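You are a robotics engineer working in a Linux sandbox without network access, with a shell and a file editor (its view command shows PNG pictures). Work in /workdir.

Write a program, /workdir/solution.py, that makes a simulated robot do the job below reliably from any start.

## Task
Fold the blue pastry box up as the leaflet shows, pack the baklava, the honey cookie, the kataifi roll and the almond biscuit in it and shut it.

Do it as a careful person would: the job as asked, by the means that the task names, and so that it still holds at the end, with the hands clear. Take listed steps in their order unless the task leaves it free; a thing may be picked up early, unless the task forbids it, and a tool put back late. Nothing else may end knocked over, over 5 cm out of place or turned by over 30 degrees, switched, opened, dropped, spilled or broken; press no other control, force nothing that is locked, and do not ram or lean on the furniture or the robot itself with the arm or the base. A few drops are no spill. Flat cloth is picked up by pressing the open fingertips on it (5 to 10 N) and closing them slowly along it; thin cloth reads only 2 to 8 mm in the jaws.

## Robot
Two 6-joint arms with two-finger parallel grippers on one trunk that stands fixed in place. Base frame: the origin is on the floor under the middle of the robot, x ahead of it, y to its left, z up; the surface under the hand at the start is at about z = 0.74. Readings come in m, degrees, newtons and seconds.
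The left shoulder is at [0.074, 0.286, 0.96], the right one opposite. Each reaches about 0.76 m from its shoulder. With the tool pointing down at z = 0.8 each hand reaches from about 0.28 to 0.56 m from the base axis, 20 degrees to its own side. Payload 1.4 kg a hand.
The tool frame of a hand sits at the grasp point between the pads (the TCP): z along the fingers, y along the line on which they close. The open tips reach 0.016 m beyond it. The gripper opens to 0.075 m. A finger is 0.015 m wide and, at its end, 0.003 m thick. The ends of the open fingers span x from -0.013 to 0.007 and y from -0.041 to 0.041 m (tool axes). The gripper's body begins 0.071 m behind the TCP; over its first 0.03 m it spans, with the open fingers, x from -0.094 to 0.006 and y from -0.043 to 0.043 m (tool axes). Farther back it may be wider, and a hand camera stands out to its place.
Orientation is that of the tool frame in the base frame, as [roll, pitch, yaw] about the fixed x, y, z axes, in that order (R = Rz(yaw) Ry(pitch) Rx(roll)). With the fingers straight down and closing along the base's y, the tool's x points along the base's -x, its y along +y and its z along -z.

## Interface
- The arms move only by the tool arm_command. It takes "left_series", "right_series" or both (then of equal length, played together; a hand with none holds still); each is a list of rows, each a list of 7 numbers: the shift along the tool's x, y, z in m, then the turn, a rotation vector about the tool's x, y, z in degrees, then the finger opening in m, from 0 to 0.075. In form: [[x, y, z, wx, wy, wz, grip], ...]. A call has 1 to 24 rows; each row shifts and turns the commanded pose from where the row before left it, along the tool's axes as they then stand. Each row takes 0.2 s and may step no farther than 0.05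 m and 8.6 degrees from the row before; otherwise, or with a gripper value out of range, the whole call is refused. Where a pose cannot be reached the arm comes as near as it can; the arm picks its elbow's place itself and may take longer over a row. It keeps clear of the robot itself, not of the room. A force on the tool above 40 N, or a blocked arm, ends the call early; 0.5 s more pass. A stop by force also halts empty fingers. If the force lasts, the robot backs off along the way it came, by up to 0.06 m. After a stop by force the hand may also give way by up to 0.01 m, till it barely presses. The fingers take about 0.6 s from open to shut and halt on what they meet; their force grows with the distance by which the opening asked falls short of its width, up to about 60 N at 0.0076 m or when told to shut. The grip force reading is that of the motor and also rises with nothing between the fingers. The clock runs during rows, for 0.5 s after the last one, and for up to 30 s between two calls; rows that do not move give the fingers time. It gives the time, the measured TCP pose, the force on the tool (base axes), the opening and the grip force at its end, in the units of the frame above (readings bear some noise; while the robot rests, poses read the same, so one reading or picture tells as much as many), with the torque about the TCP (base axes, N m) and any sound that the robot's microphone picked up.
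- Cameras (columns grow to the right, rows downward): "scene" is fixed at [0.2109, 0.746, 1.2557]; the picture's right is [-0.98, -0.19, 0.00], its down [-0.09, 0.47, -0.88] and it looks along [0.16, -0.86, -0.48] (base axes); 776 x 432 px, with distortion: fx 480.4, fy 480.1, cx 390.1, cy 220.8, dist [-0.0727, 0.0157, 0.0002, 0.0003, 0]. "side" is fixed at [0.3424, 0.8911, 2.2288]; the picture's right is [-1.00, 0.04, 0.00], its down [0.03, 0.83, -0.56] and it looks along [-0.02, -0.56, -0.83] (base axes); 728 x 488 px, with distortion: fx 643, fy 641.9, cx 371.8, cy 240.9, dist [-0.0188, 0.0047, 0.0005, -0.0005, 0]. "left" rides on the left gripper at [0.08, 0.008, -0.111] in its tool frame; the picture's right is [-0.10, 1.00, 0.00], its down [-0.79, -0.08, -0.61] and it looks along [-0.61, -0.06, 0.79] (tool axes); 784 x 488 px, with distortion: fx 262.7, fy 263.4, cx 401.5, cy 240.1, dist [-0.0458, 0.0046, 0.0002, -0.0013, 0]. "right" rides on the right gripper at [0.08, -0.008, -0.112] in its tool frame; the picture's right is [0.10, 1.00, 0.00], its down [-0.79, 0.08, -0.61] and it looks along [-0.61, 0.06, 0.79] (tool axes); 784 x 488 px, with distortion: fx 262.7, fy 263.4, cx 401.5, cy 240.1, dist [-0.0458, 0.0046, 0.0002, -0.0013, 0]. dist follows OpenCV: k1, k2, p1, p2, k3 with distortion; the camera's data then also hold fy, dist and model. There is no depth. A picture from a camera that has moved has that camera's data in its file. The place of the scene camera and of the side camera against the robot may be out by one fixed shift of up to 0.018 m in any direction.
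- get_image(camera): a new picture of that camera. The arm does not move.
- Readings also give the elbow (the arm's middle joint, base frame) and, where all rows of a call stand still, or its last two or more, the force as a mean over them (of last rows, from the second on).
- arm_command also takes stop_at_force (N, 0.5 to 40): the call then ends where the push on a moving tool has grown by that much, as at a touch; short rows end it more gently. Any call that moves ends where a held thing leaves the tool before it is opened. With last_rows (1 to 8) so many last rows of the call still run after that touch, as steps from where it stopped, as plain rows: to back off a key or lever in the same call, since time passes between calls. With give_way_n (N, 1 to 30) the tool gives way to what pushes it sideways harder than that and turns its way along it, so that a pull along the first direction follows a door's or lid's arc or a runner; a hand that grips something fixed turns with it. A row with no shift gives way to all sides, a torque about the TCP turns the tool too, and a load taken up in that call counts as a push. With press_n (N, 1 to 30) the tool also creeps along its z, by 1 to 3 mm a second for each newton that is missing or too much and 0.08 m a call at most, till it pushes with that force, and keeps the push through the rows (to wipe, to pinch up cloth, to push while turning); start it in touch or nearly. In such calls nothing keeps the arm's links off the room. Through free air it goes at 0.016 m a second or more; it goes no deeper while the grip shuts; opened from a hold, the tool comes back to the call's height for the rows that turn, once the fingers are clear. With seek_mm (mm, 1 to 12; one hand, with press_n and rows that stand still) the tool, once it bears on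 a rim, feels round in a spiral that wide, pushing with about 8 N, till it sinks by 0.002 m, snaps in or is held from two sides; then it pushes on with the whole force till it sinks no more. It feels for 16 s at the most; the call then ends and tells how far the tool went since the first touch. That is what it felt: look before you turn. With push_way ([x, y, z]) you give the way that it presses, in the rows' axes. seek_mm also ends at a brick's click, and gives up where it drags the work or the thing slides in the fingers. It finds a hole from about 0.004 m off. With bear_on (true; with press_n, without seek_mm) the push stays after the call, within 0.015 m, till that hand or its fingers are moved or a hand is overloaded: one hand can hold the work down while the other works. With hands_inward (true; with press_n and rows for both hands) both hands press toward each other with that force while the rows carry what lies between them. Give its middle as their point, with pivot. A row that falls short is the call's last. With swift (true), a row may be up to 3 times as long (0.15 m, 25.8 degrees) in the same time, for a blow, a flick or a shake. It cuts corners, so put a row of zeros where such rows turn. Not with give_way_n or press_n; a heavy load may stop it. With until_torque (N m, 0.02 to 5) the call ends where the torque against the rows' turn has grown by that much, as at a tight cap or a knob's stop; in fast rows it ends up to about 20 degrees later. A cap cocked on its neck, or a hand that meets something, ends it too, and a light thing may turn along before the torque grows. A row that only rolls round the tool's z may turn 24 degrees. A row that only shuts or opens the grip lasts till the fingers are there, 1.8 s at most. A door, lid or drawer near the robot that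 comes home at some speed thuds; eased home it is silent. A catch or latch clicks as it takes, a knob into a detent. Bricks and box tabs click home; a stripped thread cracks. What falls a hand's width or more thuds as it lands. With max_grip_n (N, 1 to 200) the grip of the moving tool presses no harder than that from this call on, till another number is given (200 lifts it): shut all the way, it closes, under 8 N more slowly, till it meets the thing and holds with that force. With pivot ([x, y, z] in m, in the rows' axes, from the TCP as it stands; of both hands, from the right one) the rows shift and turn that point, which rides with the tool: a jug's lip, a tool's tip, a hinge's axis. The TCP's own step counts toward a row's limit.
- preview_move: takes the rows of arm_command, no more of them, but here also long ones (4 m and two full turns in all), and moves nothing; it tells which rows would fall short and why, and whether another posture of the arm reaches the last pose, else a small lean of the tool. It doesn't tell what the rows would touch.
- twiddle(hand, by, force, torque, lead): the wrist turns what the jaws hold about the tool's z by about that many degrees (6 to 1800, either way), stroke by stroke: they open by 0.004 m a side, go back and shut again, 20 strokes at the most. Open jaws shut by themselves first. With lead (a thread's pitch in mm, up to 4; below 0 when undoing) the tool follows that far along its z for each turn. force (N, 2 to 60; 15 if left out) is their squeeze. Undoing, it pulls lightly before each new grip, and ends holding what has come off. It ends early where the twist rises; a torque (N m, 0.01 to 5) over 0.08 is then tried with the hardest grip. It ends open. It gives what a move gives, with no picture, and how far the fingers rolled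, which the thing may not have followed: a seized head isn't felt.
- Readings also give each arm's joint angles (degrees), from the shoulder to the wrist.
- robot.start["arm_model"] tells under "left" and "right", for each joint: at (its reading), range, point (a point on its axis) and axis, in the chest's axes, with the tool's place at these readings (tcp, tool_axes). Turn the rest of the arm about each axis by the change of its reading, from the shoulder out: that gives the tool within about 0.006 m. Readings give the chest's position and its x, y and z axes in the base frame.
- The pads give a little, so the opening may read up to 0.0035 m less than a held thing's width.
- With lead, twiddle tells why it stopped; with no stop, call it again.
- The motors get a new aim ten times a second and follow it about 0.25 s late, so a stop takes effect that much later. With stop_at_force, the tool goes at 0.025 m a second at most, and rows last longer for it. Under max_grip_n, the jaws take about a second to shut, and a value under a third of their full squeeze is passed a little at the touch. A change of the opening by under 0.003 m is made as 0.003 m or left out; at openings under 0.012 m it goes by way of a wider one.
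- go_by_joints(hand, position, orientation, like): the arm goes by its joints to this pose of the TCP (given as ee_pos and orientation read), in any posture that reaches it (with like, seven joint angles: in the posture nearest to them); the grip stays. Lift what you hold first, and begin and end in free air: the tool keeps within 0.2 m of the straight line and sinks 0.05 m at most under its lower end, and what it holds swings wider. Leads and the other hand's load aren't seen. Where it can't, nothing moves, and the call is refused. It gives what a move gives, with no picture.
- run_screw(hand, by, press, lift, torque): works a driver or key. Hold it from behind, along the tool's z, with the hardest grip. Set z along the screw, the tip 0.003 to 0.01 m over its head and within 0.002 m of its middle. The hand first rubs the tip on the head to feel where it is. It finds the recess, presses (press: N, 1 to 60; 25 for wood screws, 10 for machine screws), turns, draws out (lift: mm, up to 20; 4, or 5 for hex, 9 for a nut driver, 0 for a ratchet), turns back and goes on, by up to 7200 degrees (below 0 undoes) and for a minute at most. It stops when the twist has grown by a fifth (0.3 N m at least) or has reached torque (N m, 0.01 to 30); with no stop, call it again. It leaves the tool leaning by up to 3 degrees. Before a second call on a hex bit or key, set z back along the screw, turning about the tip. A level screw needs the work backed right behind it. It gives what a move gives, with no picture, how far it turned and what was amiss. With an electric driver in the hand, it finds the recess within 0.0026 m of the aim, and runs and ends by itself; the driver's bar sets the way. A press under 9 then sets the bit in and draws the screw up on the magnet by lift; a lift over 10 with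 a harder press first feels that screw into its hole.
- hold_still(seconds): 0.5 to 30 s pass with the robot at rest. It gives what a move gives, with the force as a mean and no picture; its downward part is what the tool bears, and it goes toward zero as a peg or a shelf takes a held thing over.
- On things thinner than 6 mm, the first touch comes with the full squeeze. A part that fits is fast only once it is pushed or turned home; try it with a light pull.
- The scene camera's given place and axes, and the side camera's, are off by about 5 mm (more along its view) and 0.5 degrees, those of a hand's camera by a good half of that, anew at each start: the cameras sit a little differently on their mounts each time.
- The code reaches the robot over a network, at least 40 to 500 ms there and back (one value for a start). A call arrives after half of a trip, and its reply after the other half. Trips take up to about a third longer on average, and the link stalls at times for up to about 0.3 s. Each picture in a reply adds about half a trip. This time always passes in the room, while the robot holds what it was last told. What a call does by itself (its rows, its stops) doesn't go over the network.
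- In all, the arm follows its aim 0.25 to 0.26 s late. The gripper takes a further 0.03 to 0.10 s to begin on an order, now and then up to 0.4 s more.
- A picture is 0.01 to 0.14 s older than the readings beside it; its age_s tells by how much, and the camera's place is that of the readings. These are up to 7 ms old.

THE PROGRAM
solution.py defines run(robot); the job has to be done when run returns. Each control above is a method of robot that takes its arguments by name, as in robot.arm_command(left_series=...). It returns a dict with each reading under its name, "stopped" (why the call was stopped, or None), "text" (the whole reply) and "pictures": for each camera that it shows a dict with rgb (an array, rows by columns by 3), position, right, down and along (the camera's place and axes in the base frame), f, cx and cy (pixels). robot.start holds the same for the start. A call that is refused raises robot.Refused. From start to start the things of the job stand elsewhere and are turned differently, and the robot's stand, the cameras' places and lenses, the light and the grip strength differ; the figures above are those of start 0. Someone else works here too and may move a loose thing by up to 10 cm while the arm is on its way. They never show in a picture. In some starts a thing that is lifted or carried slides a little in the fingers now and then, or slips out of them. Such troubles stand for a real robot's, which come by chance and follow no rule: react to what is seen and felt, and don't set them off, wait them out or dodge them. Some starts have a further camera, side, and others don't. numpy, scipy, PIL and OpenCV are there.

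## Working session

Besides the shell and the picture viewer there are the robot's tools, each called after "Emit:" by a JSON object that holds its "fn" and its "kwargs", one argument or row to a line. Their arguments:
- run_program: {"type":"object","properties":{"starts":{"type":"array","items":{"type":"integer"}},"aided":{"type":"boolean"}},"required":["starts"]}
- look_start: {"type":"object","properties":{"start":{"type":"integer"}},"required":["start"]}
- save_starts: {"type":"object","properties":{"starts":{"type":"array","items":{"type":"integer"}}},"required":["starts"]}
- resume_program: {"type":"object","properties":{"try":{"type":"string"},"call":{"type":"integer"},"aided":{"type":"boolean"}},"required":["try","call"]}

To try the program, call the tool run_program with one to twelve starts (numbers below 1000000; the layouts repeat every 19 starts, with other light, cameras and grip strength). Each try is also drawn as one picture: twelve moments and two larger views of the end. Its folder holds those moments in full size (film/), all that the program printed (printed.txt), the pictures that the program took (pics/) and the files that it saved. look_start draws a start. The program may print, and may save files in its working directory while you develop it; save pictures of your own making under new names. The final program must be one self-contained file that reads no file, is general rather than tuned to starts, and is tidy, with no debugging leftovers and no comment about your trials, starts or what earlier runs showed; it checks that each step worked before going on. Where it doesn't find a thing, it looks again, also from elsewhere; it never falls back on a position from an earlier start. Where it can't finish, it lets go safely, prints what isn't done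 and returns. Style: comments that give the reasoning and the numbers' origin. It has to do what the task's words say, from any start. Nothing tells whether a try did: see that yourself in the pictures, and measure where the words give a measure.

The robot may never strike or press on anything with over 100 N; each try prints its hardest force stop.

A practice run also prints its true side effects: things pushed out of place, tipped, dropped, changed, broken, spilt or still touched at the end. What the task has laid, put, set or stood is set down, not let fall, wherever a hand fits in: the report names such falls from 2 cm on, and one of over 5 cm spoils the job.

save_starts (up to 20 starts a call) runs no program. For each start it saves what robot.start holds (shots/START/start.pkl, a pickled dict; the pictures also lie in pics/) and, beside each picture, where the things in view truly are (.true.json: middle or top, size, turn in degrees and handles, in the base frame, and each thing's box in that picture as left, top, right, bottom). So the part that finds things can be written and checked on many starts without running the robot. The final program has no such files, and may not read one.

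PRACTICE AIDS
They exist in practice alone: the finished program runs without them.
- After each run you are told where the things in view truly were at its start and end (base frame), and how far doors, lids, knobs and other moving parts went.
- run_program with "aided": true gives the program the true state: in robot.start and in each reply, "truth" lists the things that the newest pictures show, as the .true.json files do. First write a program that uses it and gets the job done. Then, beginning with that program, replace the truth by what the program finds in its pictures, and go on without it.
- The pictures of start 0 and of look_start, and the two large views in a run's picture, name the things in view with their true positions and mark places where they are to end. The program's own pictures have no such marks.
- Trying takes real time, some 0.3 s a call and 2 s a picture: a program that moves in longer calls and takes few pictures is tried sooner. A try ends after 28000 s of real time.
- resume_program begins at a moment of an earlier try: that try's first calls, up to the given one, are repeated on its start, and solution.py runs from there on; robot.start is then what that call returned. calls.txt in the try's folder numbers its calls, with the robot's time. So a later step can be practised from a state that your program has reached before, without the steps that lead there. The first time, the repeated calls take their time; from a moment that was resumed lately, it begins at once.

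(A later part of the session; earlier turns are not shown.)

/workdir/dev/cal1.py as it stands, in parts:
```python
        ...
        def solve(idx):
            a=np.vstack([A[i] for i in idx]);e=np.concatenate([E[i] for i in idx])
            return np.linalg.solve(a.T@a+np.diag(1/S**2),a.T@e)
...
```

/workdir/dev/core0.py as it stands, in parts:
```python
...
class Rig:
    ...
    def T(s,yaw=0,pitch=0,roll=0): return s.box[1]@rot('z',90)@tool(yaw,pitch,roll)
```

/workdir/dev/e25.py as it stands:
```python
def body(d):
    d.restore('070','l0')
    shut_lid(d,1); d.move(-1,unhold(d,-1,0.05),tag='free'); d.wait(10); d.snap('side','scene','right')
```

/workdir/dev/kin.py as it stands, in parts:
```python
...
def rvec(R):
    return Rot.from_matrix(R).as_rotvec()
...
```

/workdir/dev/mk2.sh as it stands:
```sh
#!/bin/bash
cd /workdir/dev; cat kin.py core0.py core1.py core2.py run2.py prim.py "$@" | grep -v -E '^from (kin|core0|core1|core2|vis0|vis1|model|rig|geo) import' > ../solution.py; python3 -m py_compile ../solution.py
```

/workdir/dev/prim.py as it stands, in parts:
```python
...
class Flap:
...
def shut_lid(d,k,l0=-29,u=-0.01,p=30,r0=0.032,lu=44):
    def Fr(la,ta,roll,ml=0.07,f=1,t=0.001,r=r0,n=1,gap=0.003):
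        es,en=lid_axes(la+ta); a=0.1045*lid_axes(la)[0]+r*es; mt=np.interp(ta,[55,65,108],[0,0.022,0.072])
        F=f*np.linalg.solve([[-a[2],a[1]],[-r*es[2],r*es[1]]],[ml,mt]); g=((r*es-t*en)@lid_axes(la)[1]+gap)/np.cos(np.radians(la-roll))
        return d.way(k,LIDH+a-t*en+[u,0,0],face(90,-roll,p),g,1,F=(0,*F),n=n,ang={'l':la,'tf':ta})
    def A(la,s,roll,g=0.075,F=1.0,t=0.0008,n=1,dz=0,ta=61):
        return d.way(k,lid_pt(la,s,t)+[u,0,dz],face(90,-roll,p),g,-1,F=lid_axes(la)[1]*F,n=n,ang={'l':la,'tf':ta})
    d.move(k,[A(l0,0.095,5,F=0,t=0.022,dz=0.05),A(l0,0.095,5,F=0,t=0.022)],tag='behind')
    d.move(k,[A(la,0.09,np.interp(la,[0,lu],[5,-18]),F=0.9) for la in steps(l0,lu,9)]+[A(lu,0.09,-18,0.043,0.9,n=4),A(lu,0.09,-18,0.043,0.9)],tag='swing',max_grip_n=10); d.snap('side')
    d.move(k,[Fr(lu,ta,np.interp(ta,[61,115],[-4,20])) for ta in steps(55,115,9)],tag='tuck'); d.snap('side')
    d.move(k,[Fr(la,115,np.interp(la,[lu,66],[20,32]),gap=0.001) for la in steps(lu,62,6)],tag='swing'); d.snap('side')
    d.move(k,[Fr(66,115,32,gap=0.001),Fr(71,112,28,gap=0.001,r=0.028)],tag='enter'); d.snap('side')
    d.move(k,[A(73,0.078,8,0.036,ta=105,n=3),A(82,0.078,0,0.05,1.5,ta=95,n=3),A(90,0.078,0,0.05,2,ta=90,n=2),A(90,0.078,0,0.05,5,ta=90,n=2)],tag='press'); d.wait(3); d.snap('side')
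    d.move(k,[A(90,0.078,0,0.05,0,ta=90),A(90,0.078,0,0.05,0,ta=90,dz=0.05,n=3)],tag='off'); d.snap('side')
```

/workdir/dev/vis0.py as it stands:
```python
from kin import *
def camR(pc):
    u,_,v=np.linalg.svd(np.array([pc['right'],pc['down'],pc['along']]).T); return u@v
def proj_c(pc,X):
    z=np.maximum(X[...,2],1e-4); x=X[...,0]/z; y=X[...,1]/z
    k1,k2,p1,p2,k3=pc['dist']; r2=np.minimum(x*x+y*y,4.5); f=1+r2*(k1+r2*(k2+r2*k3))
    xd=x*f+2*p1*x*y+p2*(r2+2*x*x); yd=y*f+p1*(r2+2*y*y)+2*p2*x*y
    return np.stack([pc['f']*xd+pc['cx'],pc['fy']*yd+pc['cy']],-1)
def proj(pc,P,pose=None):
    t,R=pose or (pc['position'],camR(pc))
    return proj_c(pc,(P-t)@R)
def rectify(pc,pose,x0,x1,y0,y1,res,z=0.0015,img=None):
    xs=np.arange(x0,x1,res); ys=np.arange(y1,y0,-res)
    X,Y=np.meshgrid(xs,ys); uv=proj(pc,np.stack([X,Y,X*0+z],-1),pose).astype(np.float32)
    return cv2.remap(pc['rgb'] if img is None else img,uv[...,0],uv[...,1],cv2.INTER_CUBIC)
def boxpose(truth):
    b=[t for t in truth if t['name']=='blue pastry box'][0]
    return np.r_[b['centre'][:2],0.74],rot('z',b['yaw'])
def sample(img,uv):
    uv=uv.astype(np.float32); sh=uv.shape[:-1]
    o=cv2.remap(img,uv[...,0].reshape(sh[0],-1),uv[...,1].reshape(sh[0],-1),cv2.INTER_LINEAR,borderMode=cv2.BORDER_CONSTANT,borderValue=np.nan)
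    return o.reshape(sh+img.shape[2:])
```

Emit:
{"fn": "resume_program", "kwargs": {
  "try": "070_start18",
  "call": 164,
  "aided": true
}}

```text
start 18: the program ran to its end; ended at 376 s after 19 calls; force stops 0; side effects: none; picture: runs/074_start18/film.png
truly, at the start (base frame, m): blue pastry box middle [0.408, -0.043, 0.741], turned -97.0 degrees; baklava middle [0.404, 0.317, 0.759], turned -5.0 degrees; blue pastry box inside top [0.412, -0.043, 0.742], turned -97.0 degrees; honey cookie middle [0.416, 0.392, 0.759], turned -12.0 degrees; kataifi roll middle [0.54, -0.393, 0.759], turned -2.0 degrees; almond biscuit middle [0.536, -0.318, 0.759], turned 5.0 degrees; blue pastry box right front ear middle [0.316, -0.153, 0.741], turned to -0.0 degrees (shut 90.0, open 0.0); blue pastry box right outer wall middle [0.392, -0.168, 0.741], turned to 0.0 degrees (shut 90.0, open 0.0); blue pastry box front wall middle [0.331, -0.033, 0.741], turned to 0.0 degrees (shut 90.0, open 0.0); blue pastry box right wall top middle [0.388, -0.195, 0.741], turned to 0.0 degrees (shut 90.0, open 0.0); blue pastry box left front ear middle [0.348, 0.088, 0.741], turned to -0.0 degrees (shut 90.0, open 0.0); blue pastry box right inner wall middle [0.385, -0.221, 0.741], turned to 0.0 degrees (shut 90.0, open 0.0); blue pastry box right back ear middle [0.469, -0.173, 0.741], turned to 0.0 degrees (shut 90.0, open 0.0); blue pastry box left outer wall middle [0.424, 0.082, 0.741], turned to 0.0 degrees (shut 90.0, open 0.0); blue pastry box left wall top middle [0.428, 0.109, 0.741], turned to 0.0 degrees (shut 90.0, open 0.0); blue pastry box back wall middle [0.486, -0.053, 0.741], turned to -0.0 degrees (shut 90.0, open 0.0)
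truly, at the end (base frame, m): blue pastry box middle [0.407, -0.041, 0.741], turned -88.0 degrees; baklava middle [0.407, 0.023, 0.756], turned 0.0 degrees; blue pastry box inside top [0.411, -0.04, 0.742], turned -88.0 degrees; honey cookie middle [0.41, -0.019, 0.756], turned 2.0 degrees; kataifi roll middle [0.416, -0.065, 0.756], turned 4.0 degrees; almond biscuit middle [0.412, -0.105, 0.756], turned 2.0 degrees; blue pastry box left wall top middle [0.404, 0.058, 0.791], turned to 90.2 degrees (shut 90.0, open 0.0); blue pastry box lid middle [0.407, -0.041, 0.789], turned to 90.7 degrees (shut 90.0, open 0.0); blue pastry box left lid wing middle [0.403, 0.049, 0.771], turned to 98.0 degrees (shut 90.0, open 0.0); blue pastry box left outer wall middle [0.404, 0.06, 0.766], turned to 89.5 degrees (shut 90.0, open 0.0); blue pastry box left inner wall middle [0.404, 0.055, 0.766], turned to 89.1 degrees (shut 90.0, open 0.0); blue pastry box front wall middle [0.353, -0.042, 0.766], turned to 89.0 degrees (shut 90.0, open 0.0); blue pastry box tuck flap middle [0.355, -0.042, 0.765], turned to 88.8 degrees (shut 90.0, open 0.0); blue pastry box left front ear middle [0.373, 0.057, 0.765], turned to 89.7 degrees (shut 90.0, open 0.0); blue pastry box right wall top middle [0.41, -0.139, 0.791], turned to 89.9 degrees (shut 90.0, open 0.0); blue pastry box back wall middle [0.46, -0.039, 0.766], turned to 91.5 degrees (shut 90.0, open 0.0)
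truly, parts that move: blue pastry box right front ear turns from 90 (shut) to 0 (open) degrees: -0 at the start, -0 to 89.5 on the way, 89.5 at the end; blue pastry box right outer wall turns from 90 (shut) to 0 (open) degrees: 0 at the start, 0 to 89.4 on the way, 89.4 at the end; blue pastry box front wall turns from 90 (shut) to 0 (open) degrees: 0 at the start, 0 to 89.6 on the way, 89 at the end; blue pastry box right wall top turns from 90 (shut) to 0 (open) degrees: 0 at the start, 0 to 90 on the way, 89.9 at the end; blue pastry box left front ear turns from 90 (shut) to 0 (open) degrees: -0 at the start, -0 to 90.3 on the way, 89.7 at the end; blue pastry box right inner wall turns from 90 (shut) to 0 (open) degrees: 0 at the start, 0 to 89.2 on the way, 89.2 at the end; blue pastry box right back ear turns from 90 (shut) to 0 (open) degrees: 0 at the start, 0 to 89.5 on the way, 89.5 at the end; blue pastry box left outer wall turns from 90 (shut) to 0 (open) degrees: 0 at the start, 0 to 90.5 on the way, 89.5 at the end
```

```bash
cd /workdir; cat $(ls -d runs/*|tail -1)/log.txt
```

```text
165 behind r [ -8 122 126] e [2 3 2] F [-1  2  1] w75/0 
166 swing r [ -9  -9 114] e [ 1 -1 -2] F [ 1 -2  1] w51/0  l=41 bw=92
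167 snap side  
168 tuck r [-10 -30  94] e [ 0  2 -2] F [-1  1  2] w36/1  tf=118 l=44
169 snap side  
170 swing r [-11 -32  72] e [-1  9  4] F [ 2 -3  4] w37/1  tf=126 l=51
171 snap side  
172 enter r [-12 -29  66] e [-2 15 10] F [ 2 -4  3] w38/1  tf=130 l=54
173 snap side  
174 press r [-10 -18  47] e [ 0  6 -4] F [-1  0  3] w50/1  tf=89 l=91
176 snap side  
177 off r [ -8 -23  98] e [ 2  1 -3] F [-1  0 -1] w50/0 
178 snap side  
179 free l [-99   1 102] e [-2  2 -1] F [ 0 -2 -2] w0/38  box(0.407 -0.041 0.741 y-88 t0)
181 snap side  
182 snap scene  
183 snap right  
```

```bash
cd /workdir/dev && python3 - <<'E'
import pickle
L=pickle.load(open('../runs/074_start18/log.pkl','rb'))
print([l for x in L if x[0]=='move' for l in x[2]['text'].split('\n') if 'heard' in l or 'sound' in l])
s=open('prim.py').read()
s=s.replace("F=f*np.linalg.solve([[-a[2],a[1]],[-r*es[2],r*es[1]]],[ml,mt])","F=np.linalg.solve([[-a[2],a[1]],[-r*es[2],r*es[1]]],[ml,f*mt])")
s=s.replace("[20,32]),gap=0.001)","[20,32]),gap=0.001,f=0.2)").replace("Fr(66,115,32,gap=0.001),Fr(71,112,28,gap=0.001,r=0.028)","Fr(66,115,32,gap=0.001,f=0.2),Fr(71,112,28,gap=0.001,r=0.028,f=0.2)")
open('prim.py','w').write(s)
E
./mk2.sh e25.py
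```

```text
[]
```

Emit:
{"fn": "resume_program", "kwargs": {
  "try": "070_start18",
  "call": 164,
  "aided": true
}}

```text
start 18: the program ran to its end; ended at 375 s after 19 calls; force stops 0; side effects: none; picture: runs/075_start18/film.png
truly, at the start (base frame, m): blue pastry box middle [0.408, -0.043, 0.741], turned -97.0 degrees; baklava middle [0.404, 0.317, 0.759], turned -5.0 degrees; blue pastry box inside top [0.412, -0.043, 0.742], turned -97.0 degrees; honey cookie middle [0.416, 0.392, 0.759], turned -12.0 degrees; kataifi roll middle [0.54, -0.393, 0.759], turned -2.0 degrees; almond biscuit middle [0.536, -0.318, 0.759], turned 5.0 degrees; blue pastry box right front ear middle [0.316, -0.153, 0.741], turned to -0.0 degrees (shut 90.0, open 0.0); blue pastry box right outer wall middle [0.392, -0.168, 0.741], turned to 0.0 degrees (shut 90.0, open 0.0); blue pastry box front wall middle [0.331, -0.033, 0.741], turned to 0.0 degrees (shut 90.0, open 0.0); blue pastry box right wall top middle [0.388, -0.195, 0.741], turned to 0.0 degrees (shut 90.0, open 0.0); blue pastry box left front ear middle [0.348, 0.088, 0.741], turned to -0.0 degrees (shut 90.0, open 0.0); blue pastry box right inner wall middle [0.385, -0.221, 0.741], turned to 0.0 degrees (shut 90.0, open 0.0); blue pastry box right back ear middle [0.469, -0.173, 0.741], turned to 0.0 degrees (shut 90.0, open 0.0); blue pastry box left outer wall middle [0.424, 0.082, 0.741], turned to 0.0 degrees (shut 90.0, open 0.0); blue pastry box left wall top middle [0.428, 0.109, 0.741], turned to 0.0 degrees (shut 90.0, open 0.0); blue pastry box back wall middle [0.486, -0.053, 0.741], turned to -0.0 degrees (shut 90.0, open 0.0)
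truly, at the end (base frame, m): blue pastry box middle [0.407, -0.041, 0.741], turned -88.0 degrees; baklava middle [0.407, 0.023, 0.756], turned 0.0 degrees; blue pastry box inside top [0.411, -0.04, 0.742], turned -88.0 degrees; honey cookie middle [0.41, -0.019, 0.756], turned 2.0 degrees; kataifi roll middle [0.416, -0.065, 0.756], turned 4.0 degrees; almond biscuit middle [0.413, -0.105, 0.756], turned 2.0 degrees; blue pastry box left wall top middle [0.404, 0.058, 0.791], turned to 90.2 degrees (shut 90.0, open 0.0); blue pastry box lid middle [0.407, -0.041, 0.789], turned to 90.7 degrees (shut 90.0, open 0.0); blue pastry box left lid wing middle [0.403, 0.049, 0.771], turned to 98.0 degrees (shut 90.0, open 0.0); blue pastry box left outer wall middle [0.404, 0.06, 0.766], turned to 89.5 degrees (shut 90.0, open 0.0); blue pastry box left inner wall middle [0.404, 0.055, 0.766], turned to 89.1 degrees (shut 90.0, open 0.0); blue pastry box front wall middle [0.353, -0.042, 0.766], turned to 89.0 degrees (shut 90.0, open 0.0); blue pastry box tuck flap middle [0.355, -0.042, 0.765], turned to 88.8 degrees (shut 90.0, open 0.0); blue pastry box left front ear middle [0.373, 0.057, 0.765], turned to 90.0 degrees (shut 90.0, open 0.0); blue pastry box right wall top middle [0.41, -0.139, 0.791], turned to 89.9 degrees (shut 90.0, open 0.0); blue pastry box back wall middle [0.46, -0.039, 0.766], turned to 91.5 degrees (shut 90.0, open 0.0)
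truly, parts that move: blue pastry box right front ear turns from 90 (shut) to 0 (open) degrees: -0 at the start, -0 to 89.5 on the way, 89.5 at the end; blue pastry box right outer wall turns from 90 (shut) to 0 (open) degrees: 0 at the start, 0 to 89.4 on the way, 89.4 at the end; blue pastry box front wall turns from 90 (shut) to 0 (open) degrees: 0 at the start, 0 to 89.6 on the way, 89 at the end; blue pastry box right wall top turns from 90 (shut) to 0 (open) degrees: 0 at the start, 0 to 90 on the way, 89.9 at the end; blue pastry box left front ear turns from 90 (shut) to 0 (open) degrees: -0 at the start, -0 to 90.4 on the way, 90 at the end; blue pastry box right inner wall turns from 90 (shut) to 0 (open) degrees: 0 at the start, 0 to 89.2 on the way, 89.2 at the end; blue pastry box right back ear turns from 90 (shut) to 0 (open) degrees: 0 at the start, 0 to 89.5 on the way, 89.5 at the end; blue pastry box left outer wall turns from 90 (shut) to 0 (open) degrees: 0 at the start, 0 to 90.5 on the way, 89.5 at the end
```

```bash
cd /workdir; cat $(ls -d runs/*|tail -1)/log.txt
```

```text
165 behind r [ -8 122 125] e [2 3 2] F [0 3 1] w75/0 
166 swing r [-10 -10 115] e [ 0 -2 -1] F [1 0 1] w54/0  l=41 bw=92
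167 snap side  
168 tuck r [ -9 -29  95] e [ 1  2 -1] F [-1  0  2] w36/1  tf=118 l=43
169 snap side  
170 swing r [-11 -39  68] e [-1  2  0] F [ 1 -1  5] w36/2  l=56
171 snap side  
172 enter r [-12 -45  57] e [-2  0  0] F [ 3 -4  4] w36/2  tf=115 l=68
173 snap side  
174 press r [-11 -19  47] e [-1  6 -4] F [-1  1  4] w50/0  tf=89 l=91
176 snap side  
177 off r [-10 -23 100] e [ 0  2 -2] F [ 0  0 -2] w50/0 
178 snap side  
179 free l [-98   2 103] e [-1  3  0] F [ 0  0 -1] w0/38  box(0.407 -0.041 0.741 y-88 t0)
181 snap side  
182 snap scene  
183 snap right  
```

```bash
cd /workdir/dev && cat top.py sheet.py; python3 - <<'E'
from vis0 import *
import json
for n in range(19):
    st=pickle.load(open(f'../shots/{n}/start.pkl','rb')); o=[]
    for h in('left','right'):
        p=np.array(st[h+'_ee_pos']);R=Rot.from_euler('xyz',st[h+'_orientation'],degrees=True).as_matrix(); pc=st['pictures'][h]
        o+=[np.round(R.T@(pc['position']-p)*1e3,1),np.round(np.degrees(rvec(R.T@camR(pc))),1),round(pc['f']),round(pc['cx']),round(pc['cy'])]
    print(n,*o[:5],o[5],list(st['pictures']),np.round(st['pictures']['scene']['position'],2),np.round(st['left_ee_pos'],2),np.round(st['right_ee_pos'],2),np.round(st['chest position'],3))
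E
```

```text
from vis0 import *
from sheet import sheet
ims=[]
for n in range(19):
    st=pickle.load(open(f'../shots/{n}/start.pkl','rb')); pc=st['pictures']['side']; res=0.0037
    xs=np.arange(1.0,0.0,-res); ys=np.arange(0.6,-0.6,-res); Y,X=np.meshgrid(ys,xs)
    uv=proj(pc,np.stack([X,Y,X*0+0.74],-1)).astype(np.float32); im=cv2.remap(pc['rgb'],uv[...,0],uv[...,1],cv2.INTER_LINEAR); im=(255*(im/255.)**0.7).astype(np.uint8)
    for x in (0.2,0.4,0.6,0.8):
        for y in np.arange(-0.4,0.41,0.2): cv2.circle(im,(int((0.6-y)/res),int((1-x)/res)),2,(255,0,0),-1)
    cv2.putText(im,str(n),(5,20),0,0.7,(255,255,0),2); ims.append(im)
cv2.imwrite('../v/a.png',sheet(ims,5,1)[...,::-1])
import sys,pickle,cv2,numpy as np,glob
# sheet.py run out cols scale [filter] : contact sheet of the program's pictures
def sheet(ims,cols,scale):
    ims=[cv2.resize(i,None,fx=scale,fy=scale,interpolation=cv2.INTER_AREA if scale<1 else cv2.INTER_CUBIC) for i in ims]
    H=max(i.shape[0] for i in ims);W=max(i.shape[1] for i in ims)
    ims=[np.pad(i,((0,H-i.shape[0]),(0,W-i.shape[1]),(0,0))) for i in ims]
    while len(ims)%cols: ims.append(ims[0]*0)
    return np.vstack([np.hstack(ims[i:i+cols]) for i in range(0,len(ims),cols)])
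0 [  80.     7.3 -111. ] [-28.5 -31.4  91.8] 263 402 240 [  79.9   -7.3 -111.9] ['scene', 'right', 'left', 'side'] [0.21 0.75 1.26] [0.27 0.04 0.95] [ 0.3  -0.25  1.02] [ 0.   -0.    0.96]
1 [  79.5    8.3 -111.1] [-28.3 -31.4  91.8] 263 402 240 [  80.7   -7.9 -112.2] ['scene', 'right', 'left', 'side'] [0.69 0.91 1.18] [0.32 0.29 0.95] [ 0.31 -0.38  0.95] [-0.    0.    0.96]
2 [  80.3    7.5 -111.2] [-28.4 -31.3  91.8] 263 402 240 [  80.3   -7.4 -112. ] ['scene', 'right', 'left', 'side'] [-0.01  1.13  1.31] [0.31 0.12 0.95] [ 0.27 -0.46  0.99] [0.   0.   0.96]
3 [  80.1    7.7 -111.3] [-28.3 -31.5  91.8] 263 402 240 [  79.6   -7.5 -112.2] ['scene', 'right', 'left', 'side'] [-0.    1.18  1.11] [0.26 0.46 1.  ] [ 0.35 -0.18  0.95] [ 0.   -0.    0.96]
4 [  79.4    7.8 -110.8] [-28.5 -31.3  91.8] 263 402 240 [  80.7   -7.5 -112.2] ['scene', 'right', 'left', 'side'] [ 0.02 -0.02  1.47] [0.35 0.17 0.95] [ 0.25 -0.1   1.01] [-0.   -0.    0.96]
5 [  79.7    7.7 -110.9] [-28.4 -31.3  91.9] 263 402 240 [  80.5   -8.2 -111.9] ['scene', 'right', 'left', 'side'] [0.19 0.85 1.06] [0.36 0.17 0.95] [ 0.3  -0.15  1.01] [ 0.   -0.    0.96]
6 [  79.9    8.1 -110.6] [-28.5 -31.5  91.7] 263 402 240 [  80.6   -8.5 -111.8] ['scene', 'right', 'left', 'side'] [0.58 1.26 1.13] [0.35 0.25 0.95] [ 0.29 -0.41  0.97] [0.   0.   0.96]
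7 [  79.5    8.3 -110.8] [-28.4 -31.4  91.7] 263 402 240 [  80.7   -8.4 -112.1] ['scene', 'right', 'left', 'side'] [0.63 0.81 1.07] [0.26 0.08 0.99] [ 0.3  -0.15  1.01] [-0.    0.    0.96]
8 [  80.5    7.7 -111.3] [-28.4 -31.3  91.8] 263 402 240 [  79.7   -7.3 -111.8] ['scene', 'right', 'left', 'side'] [0.67 0.82 1.16] [0.34 0.26 0.99] [ 0.36 -0.47  0.95] [-0.   -0.    0.96]
9 [  80.2    7.6 -111. ] [-28.5 -31.4  91.8] 263 402 240 [  79.7   -7.6 -111.7] ['scene', 'right', 'left', 'side'] [0.08 0.78 1.27] [0.31 0.11 0.95] [ 0.31 -0.11  0.95] [-0.    0.    0.96]
10 [  79.9    7.4 -111. ] [-28.4 -31.3  91.7] 263 402 240 [  80.9   -7.4 -112.3] ['scene', 'right', 'left', 'side'] [0.04 0.76 1.24] [0.26 0.08 0.99] [ 0.36 -0.16  0.95] [-0.    0.    0.96]
11 [  80.4    7.6 -110.8] [-28.5 -31.3  91.7] 263 402 240 [  79.2   -8.1 -111.9] ['scene', 'right', 'left', 'side'] [ 0.03 -0.    1.47] [0.33 0.22 0.99] [ 0.26 -0.07  1.  ] [0.   0.   0.96]
12 [  79.8    7.6 -110.9] [-28.4 -31.4  91.7] 263 402 240 [  80.5   -7.  -112.1] ['scene', 'right', 'left', 'side'] [0.82 1.08 1.12] [0.26 0.07 1.02] [ 0.29 -0.17  1.02] [-0.    0.    0.96]
13 [  80.3    8.4 -111. ] [-28.3 -31.4  91.7] 263 402 240 [  79.5   -8.4 -112. ] ['scene', 'right', 'left', 'side'] [0.09 1.24 1.2 ] [0.31 0.14 0.95] [ 0.35 -0.17  0.95] [ 0.   -0.    0.96]
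14 [  79.7    8.1 -110.8] [-28.4 -31.4  91.8] 263 402 240 [  80.3   -8.6 -112.2] ['scene', 'right', 'left', 'side'] [0.24 0.71 1.19] [0.32 0.08 0.95] [ 0.32 -0.23  0.95] [-0.   -0.    0.96]
15 [  80.4    7.7 -110.7] [-28.4 -31.4  91.8] 263 402 240 [  79.3   -7.6 -112.1] ['scene', 'right', 'left', 'side'] [0.28 0.9  1.2 ] [0.29 0.17 0.99] [ 0.32 -0.08  0.95] [-0.   -0.    0.96]
16 [  79.8    7.9 -110.7] [-28.4 -31.4  91.7] 263 402 240 [  80.6   -7.8 -111.9] ['scene', 'right', 'left', 'side'] [0.08 1.61 1.4 ] [0.33 0.52 0.95] [ 0.31 -0.11  0.95] [ 0.   -0.    0.96]
17 [  80.6    7.3 -111.2] [-28.5 -31.3  91.7] 263 402 240 [  80.    -7.1 -111.9] ['scene', 'right', 'left', 'side'] [0.11 0.71 1.07] [0.32 0.11 0.95] [ 0.3  -0.55  0.95] [-0.    0.    0.96]
18 [  79.9    7.2 -110.9] [-28.4 -31.3  91.8] 263 402 240 [  80.8   -7.5 -111.9] ['scene', 'right', 'left', 'side'] [-0.08  0.65  1.15] [0.25 0.1  1.  ] [ 0.31 -0.13  0.99] [0.   0.   0.96]
```

```bash
cd /workdir/dev && sed -e 's/for n in range(19):/for n in (0,1,4,8,6,11,12,13,2,7,9,16):/; s/res=0.0037/res=0.003/; s/sheet(ims,5,1)/sheet(ims,4,1)/; s/np.arange(1.0,0.0,-res)/np.arange(0.95,0.0,-res)/' top.py > top2.py && python3 top2.py
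```

```text
(no output)
```

View /workdir/v/a.png

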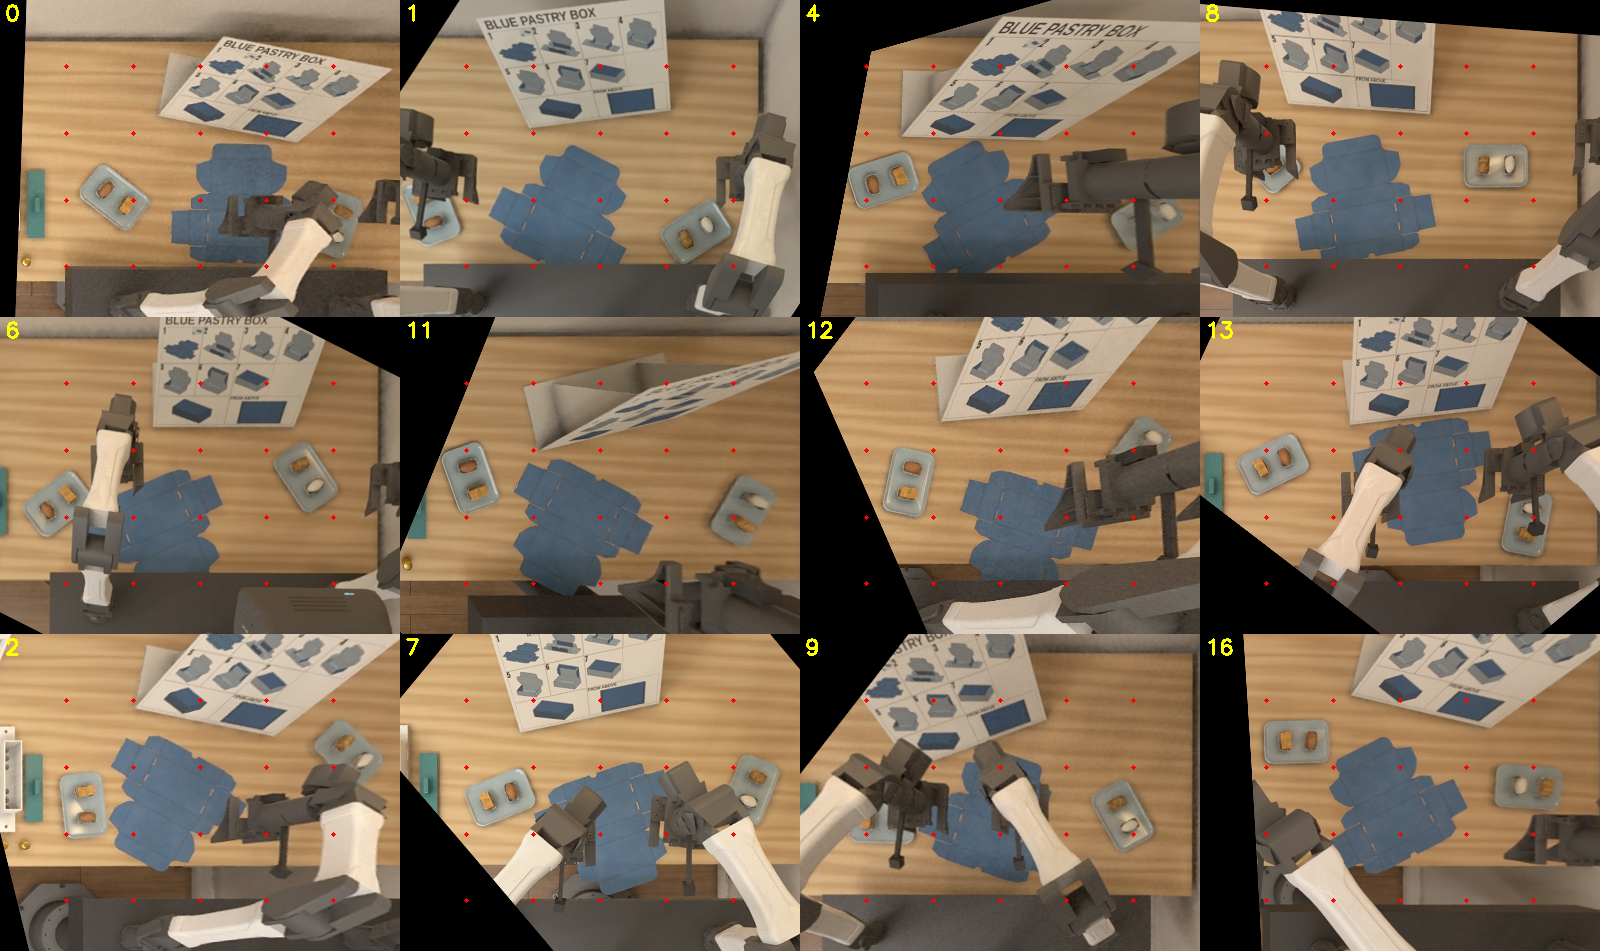

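```bash
cd /workdir/runs; for r in 039 050 051 053 055 056 057 065 067 068; do echo "# $r"; sed -n '/^def body/,$p' ${r}_start18/solution.py; done
```

```text
# 039
def body(d):
    if 'Fake' in str(d.r): back_wall_0(d); back_wall_1(d)
    else: d.restore('038','b11')
    back_wall_1(d,35,88,44); d.keep('b12')
    d.move(1,[ear_way(d,1,1,44,45,3,0.03,a=0.075,b=0.03,sg=0)],tag='off')
    back_wall_2(d); d.snap('scene','side'); d.keep('b2')
# 050
def body(d):
    d.restore('039','b12')
    d.move(1,[ear_way(d,1,1,44,45,3,0.03,a=0.075,b=0.03,sg=0)],tag='leave'); where(d)
    seesaw(d); d.show('right'); d.keep('f0')
    front_over(d); where(d); d.keep('f1')
# 051
def body(d):
    d.restore('050','f0'); d.ang.update(bw=37)
    front_over(d); where(d); d.ang.update(fw=90)
    d.move(1,[d.here(1,(0,-0.01,0.03)),d.way(1,(0.11,-0.09,0.08),(90,28,0),0.02,-1)],tag='away'); d.keep('f1')
    front_ear(d,1); where(d); d.keep('f2')
    d.move(1,[d.way(1,(0.14,0.0,0.09),(40,25,15),0.04,-1)],tag='turn')
    back_ear(d,1); where(d); d.keep('f3')
# 053
def body(d):
    d.restore('051','f1'); d.ang.update(bw=37)
    front_ear(d,1); where(d); d.keep('f2')
    back_ear(d,1); where(d); d.keep('f3')
    swap(d,1); front_ear(d,-1); where(d)
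    back_ear(d,-1,32,0); where(d); d.keep('f4')
# 055
def body(d):
    d.restore('053','f3'); d.ang.update(bw=31,fw=71)
    swap(d,1); front_ear(d,-1); where(d); d.keep('f3b')
    back_ear(d,-1,32,0); where(d); d.keep('f4'); nudge(d,-1); where(d); d.keep('f5'); d.ang.update(fw=88)
    d.move(1,unhold(d,1,0.08)+[d.way(1,(0.13,0.0,0.11),(45,15,0),0.04),d.way(1,(0.11,0.04,0.11),(0,5,0),0.04)],-1,[d.way(-1,(0.11,-0.04,0.10),(45,30,0),0.04),d.way(-1,(0.0983,0.0,0.09),(0,38,0),0.045)],tag='swap'); where(d)
    d.move(-1,straddle(d,-1),tag='straddle'); d.keep('s0')
    E=raise_back(d,1,31,78,0); d.move(1,[E(th) for th in steps(78,41,8)]+[E(41,0.03,3)],tag='ease'); d.snap('scene')
    raise_back(d,1,41,91,0,top=0); d.snap('scene')
    d.move(-1,[d.here(-1,F=(0,0,-3),g=0.012,n=4),d.here(-1,F=(0,0,-3),g=0.0006,n=2),d.here(-1,F=(0,0,-12),g=0.0006,n=2)],tag='clamp')
    d.move(1,[d.here(1,g=0.03,n=2),d.here(1,(0,-0.03,0.05),g=0.03),d.way(1,(0.15,-0.01,0.09),(0,25,5),0.04,-1)],tag='leave'); where(d); d.keep('s1')
    end_curl(d,1); where(d); d.keep('s2')
    end_shut(d,1); where(d); d.keep('s3')
# 056
def body(d):
    d.restore('055','f5'); d.ang.update(fw=88)
    d.move(-1,[d.way(-1,(0.11,-0.04,0.10),(45,30,0),0.04),d.way(-1,(0.0983,0.0,0.09),(0,38,0),0.045)]+straddle(d,-1),tag='straddle')
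    d.move(1,unhold(d,1,0.08)+[d.way(1,(0.13,0.0,0.11),(45,15,0),0.04),d.way(1,(0.11,0.04,0.11),(0,5,0),0.04)],tag='swap'); where(d); d.keep('s0')
    E=raise_back(d,1,31,78,0); d.move(1,[E(th) for th in steps(78,41,8)]+[E(41,0.03,3)],tag='ease'); d.snap('scene')
    raise_back(d,1,41,91,0,top=0); d.snap('scene')
    d.move(-1,[d.here(-1,F=(0,0,-3),g=0.012,n=4),d.here(-1,F=(0,0,-3),g=0.0006,n=2),d.here(-1,F=(0,0,-12),g=0.0006,n=2)],tag='clamp')
    d.move(1,[d.here(1,g=0.03,n=2),d.here(1,(0,-0.03,0.05),g=0.03),d.way(1,(0.15,-0.01,0.09),(0,25,5),0.04,-1)],tag='leave'); where(d); d.keep('s1')
    end_curl(d,1); where(d); d.keep('s2')
    end_shut(d,1); where(d); d.keep('s3')
# 057
def body(d):
    d.restore('056','s1')
    end_curl(d,1); where(d); d.keep('s2')
    end_shut(d,1); where(d); d.keep('s3')
# 065
def body(d):
    d.restore('057','s2'); d.ang.update(row=46,rwt=11,riw=7)
    end_shut(d,1)
    d.move(1,end_hold(d,1),tag='hold',max_grip_n=200)
    d.move(-1,leave_clamp(d,-1),tag='leave'); where(d); d.keep('s3')
    end_curl(d,-1); where(d); d.keep('s4')
    end_shut(d,-1); where(d); d.keep('s5')
# 067
def body(d):
    d.restore('065','s3')
    end_curl(d,-1); where(d); d.keep('s4')
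    end_shut(d,-1); where(d); d.keep('s5')
# 068
def body(d):
    d.restore('067','s5'); d.ang.update(low=90,lwt=90,liw=90,row=90,rwt=90,riw=90,bw=90,fw=90,lfe=90,rfe=90,lbe=90,rbe=90)
    d.move(-1,[d.here(-1,g=0.025,n=3),d.here(-1,(0,-0.01,0.065),g=0.025),d.way(-1,(0.15,0.0,0.11),(45,40,0),0.04)],tag='leave',max_grip_n=200); where(d)
    wing_turn(d,-1); where(d); wing_pinch(d,-1); where(d); d.keep('w1')
    d.move(-1,[d.way(-1,(0.12,-0.055,0.10),(90,40,0),0.03)]+front_hold(d,-1),tag='hold')
    d.move(1,[d.here(1),d.here(1,(0.015,-0.015,0.07)),d.way(1,(0.16,0.0,0.11),(30,35,0),0.04)],tag='leave'); where(d)
    wing_turn(d,1); where(d); wing_pinch(d,1); where(d); d.keep('w2')
    d.move(1,[d.way(1,(0.12,0.03,0.21),(90,35,-5),0.05)],tag='up')
    tuck_turn(d,1); where(d); d.keep('w3')
```

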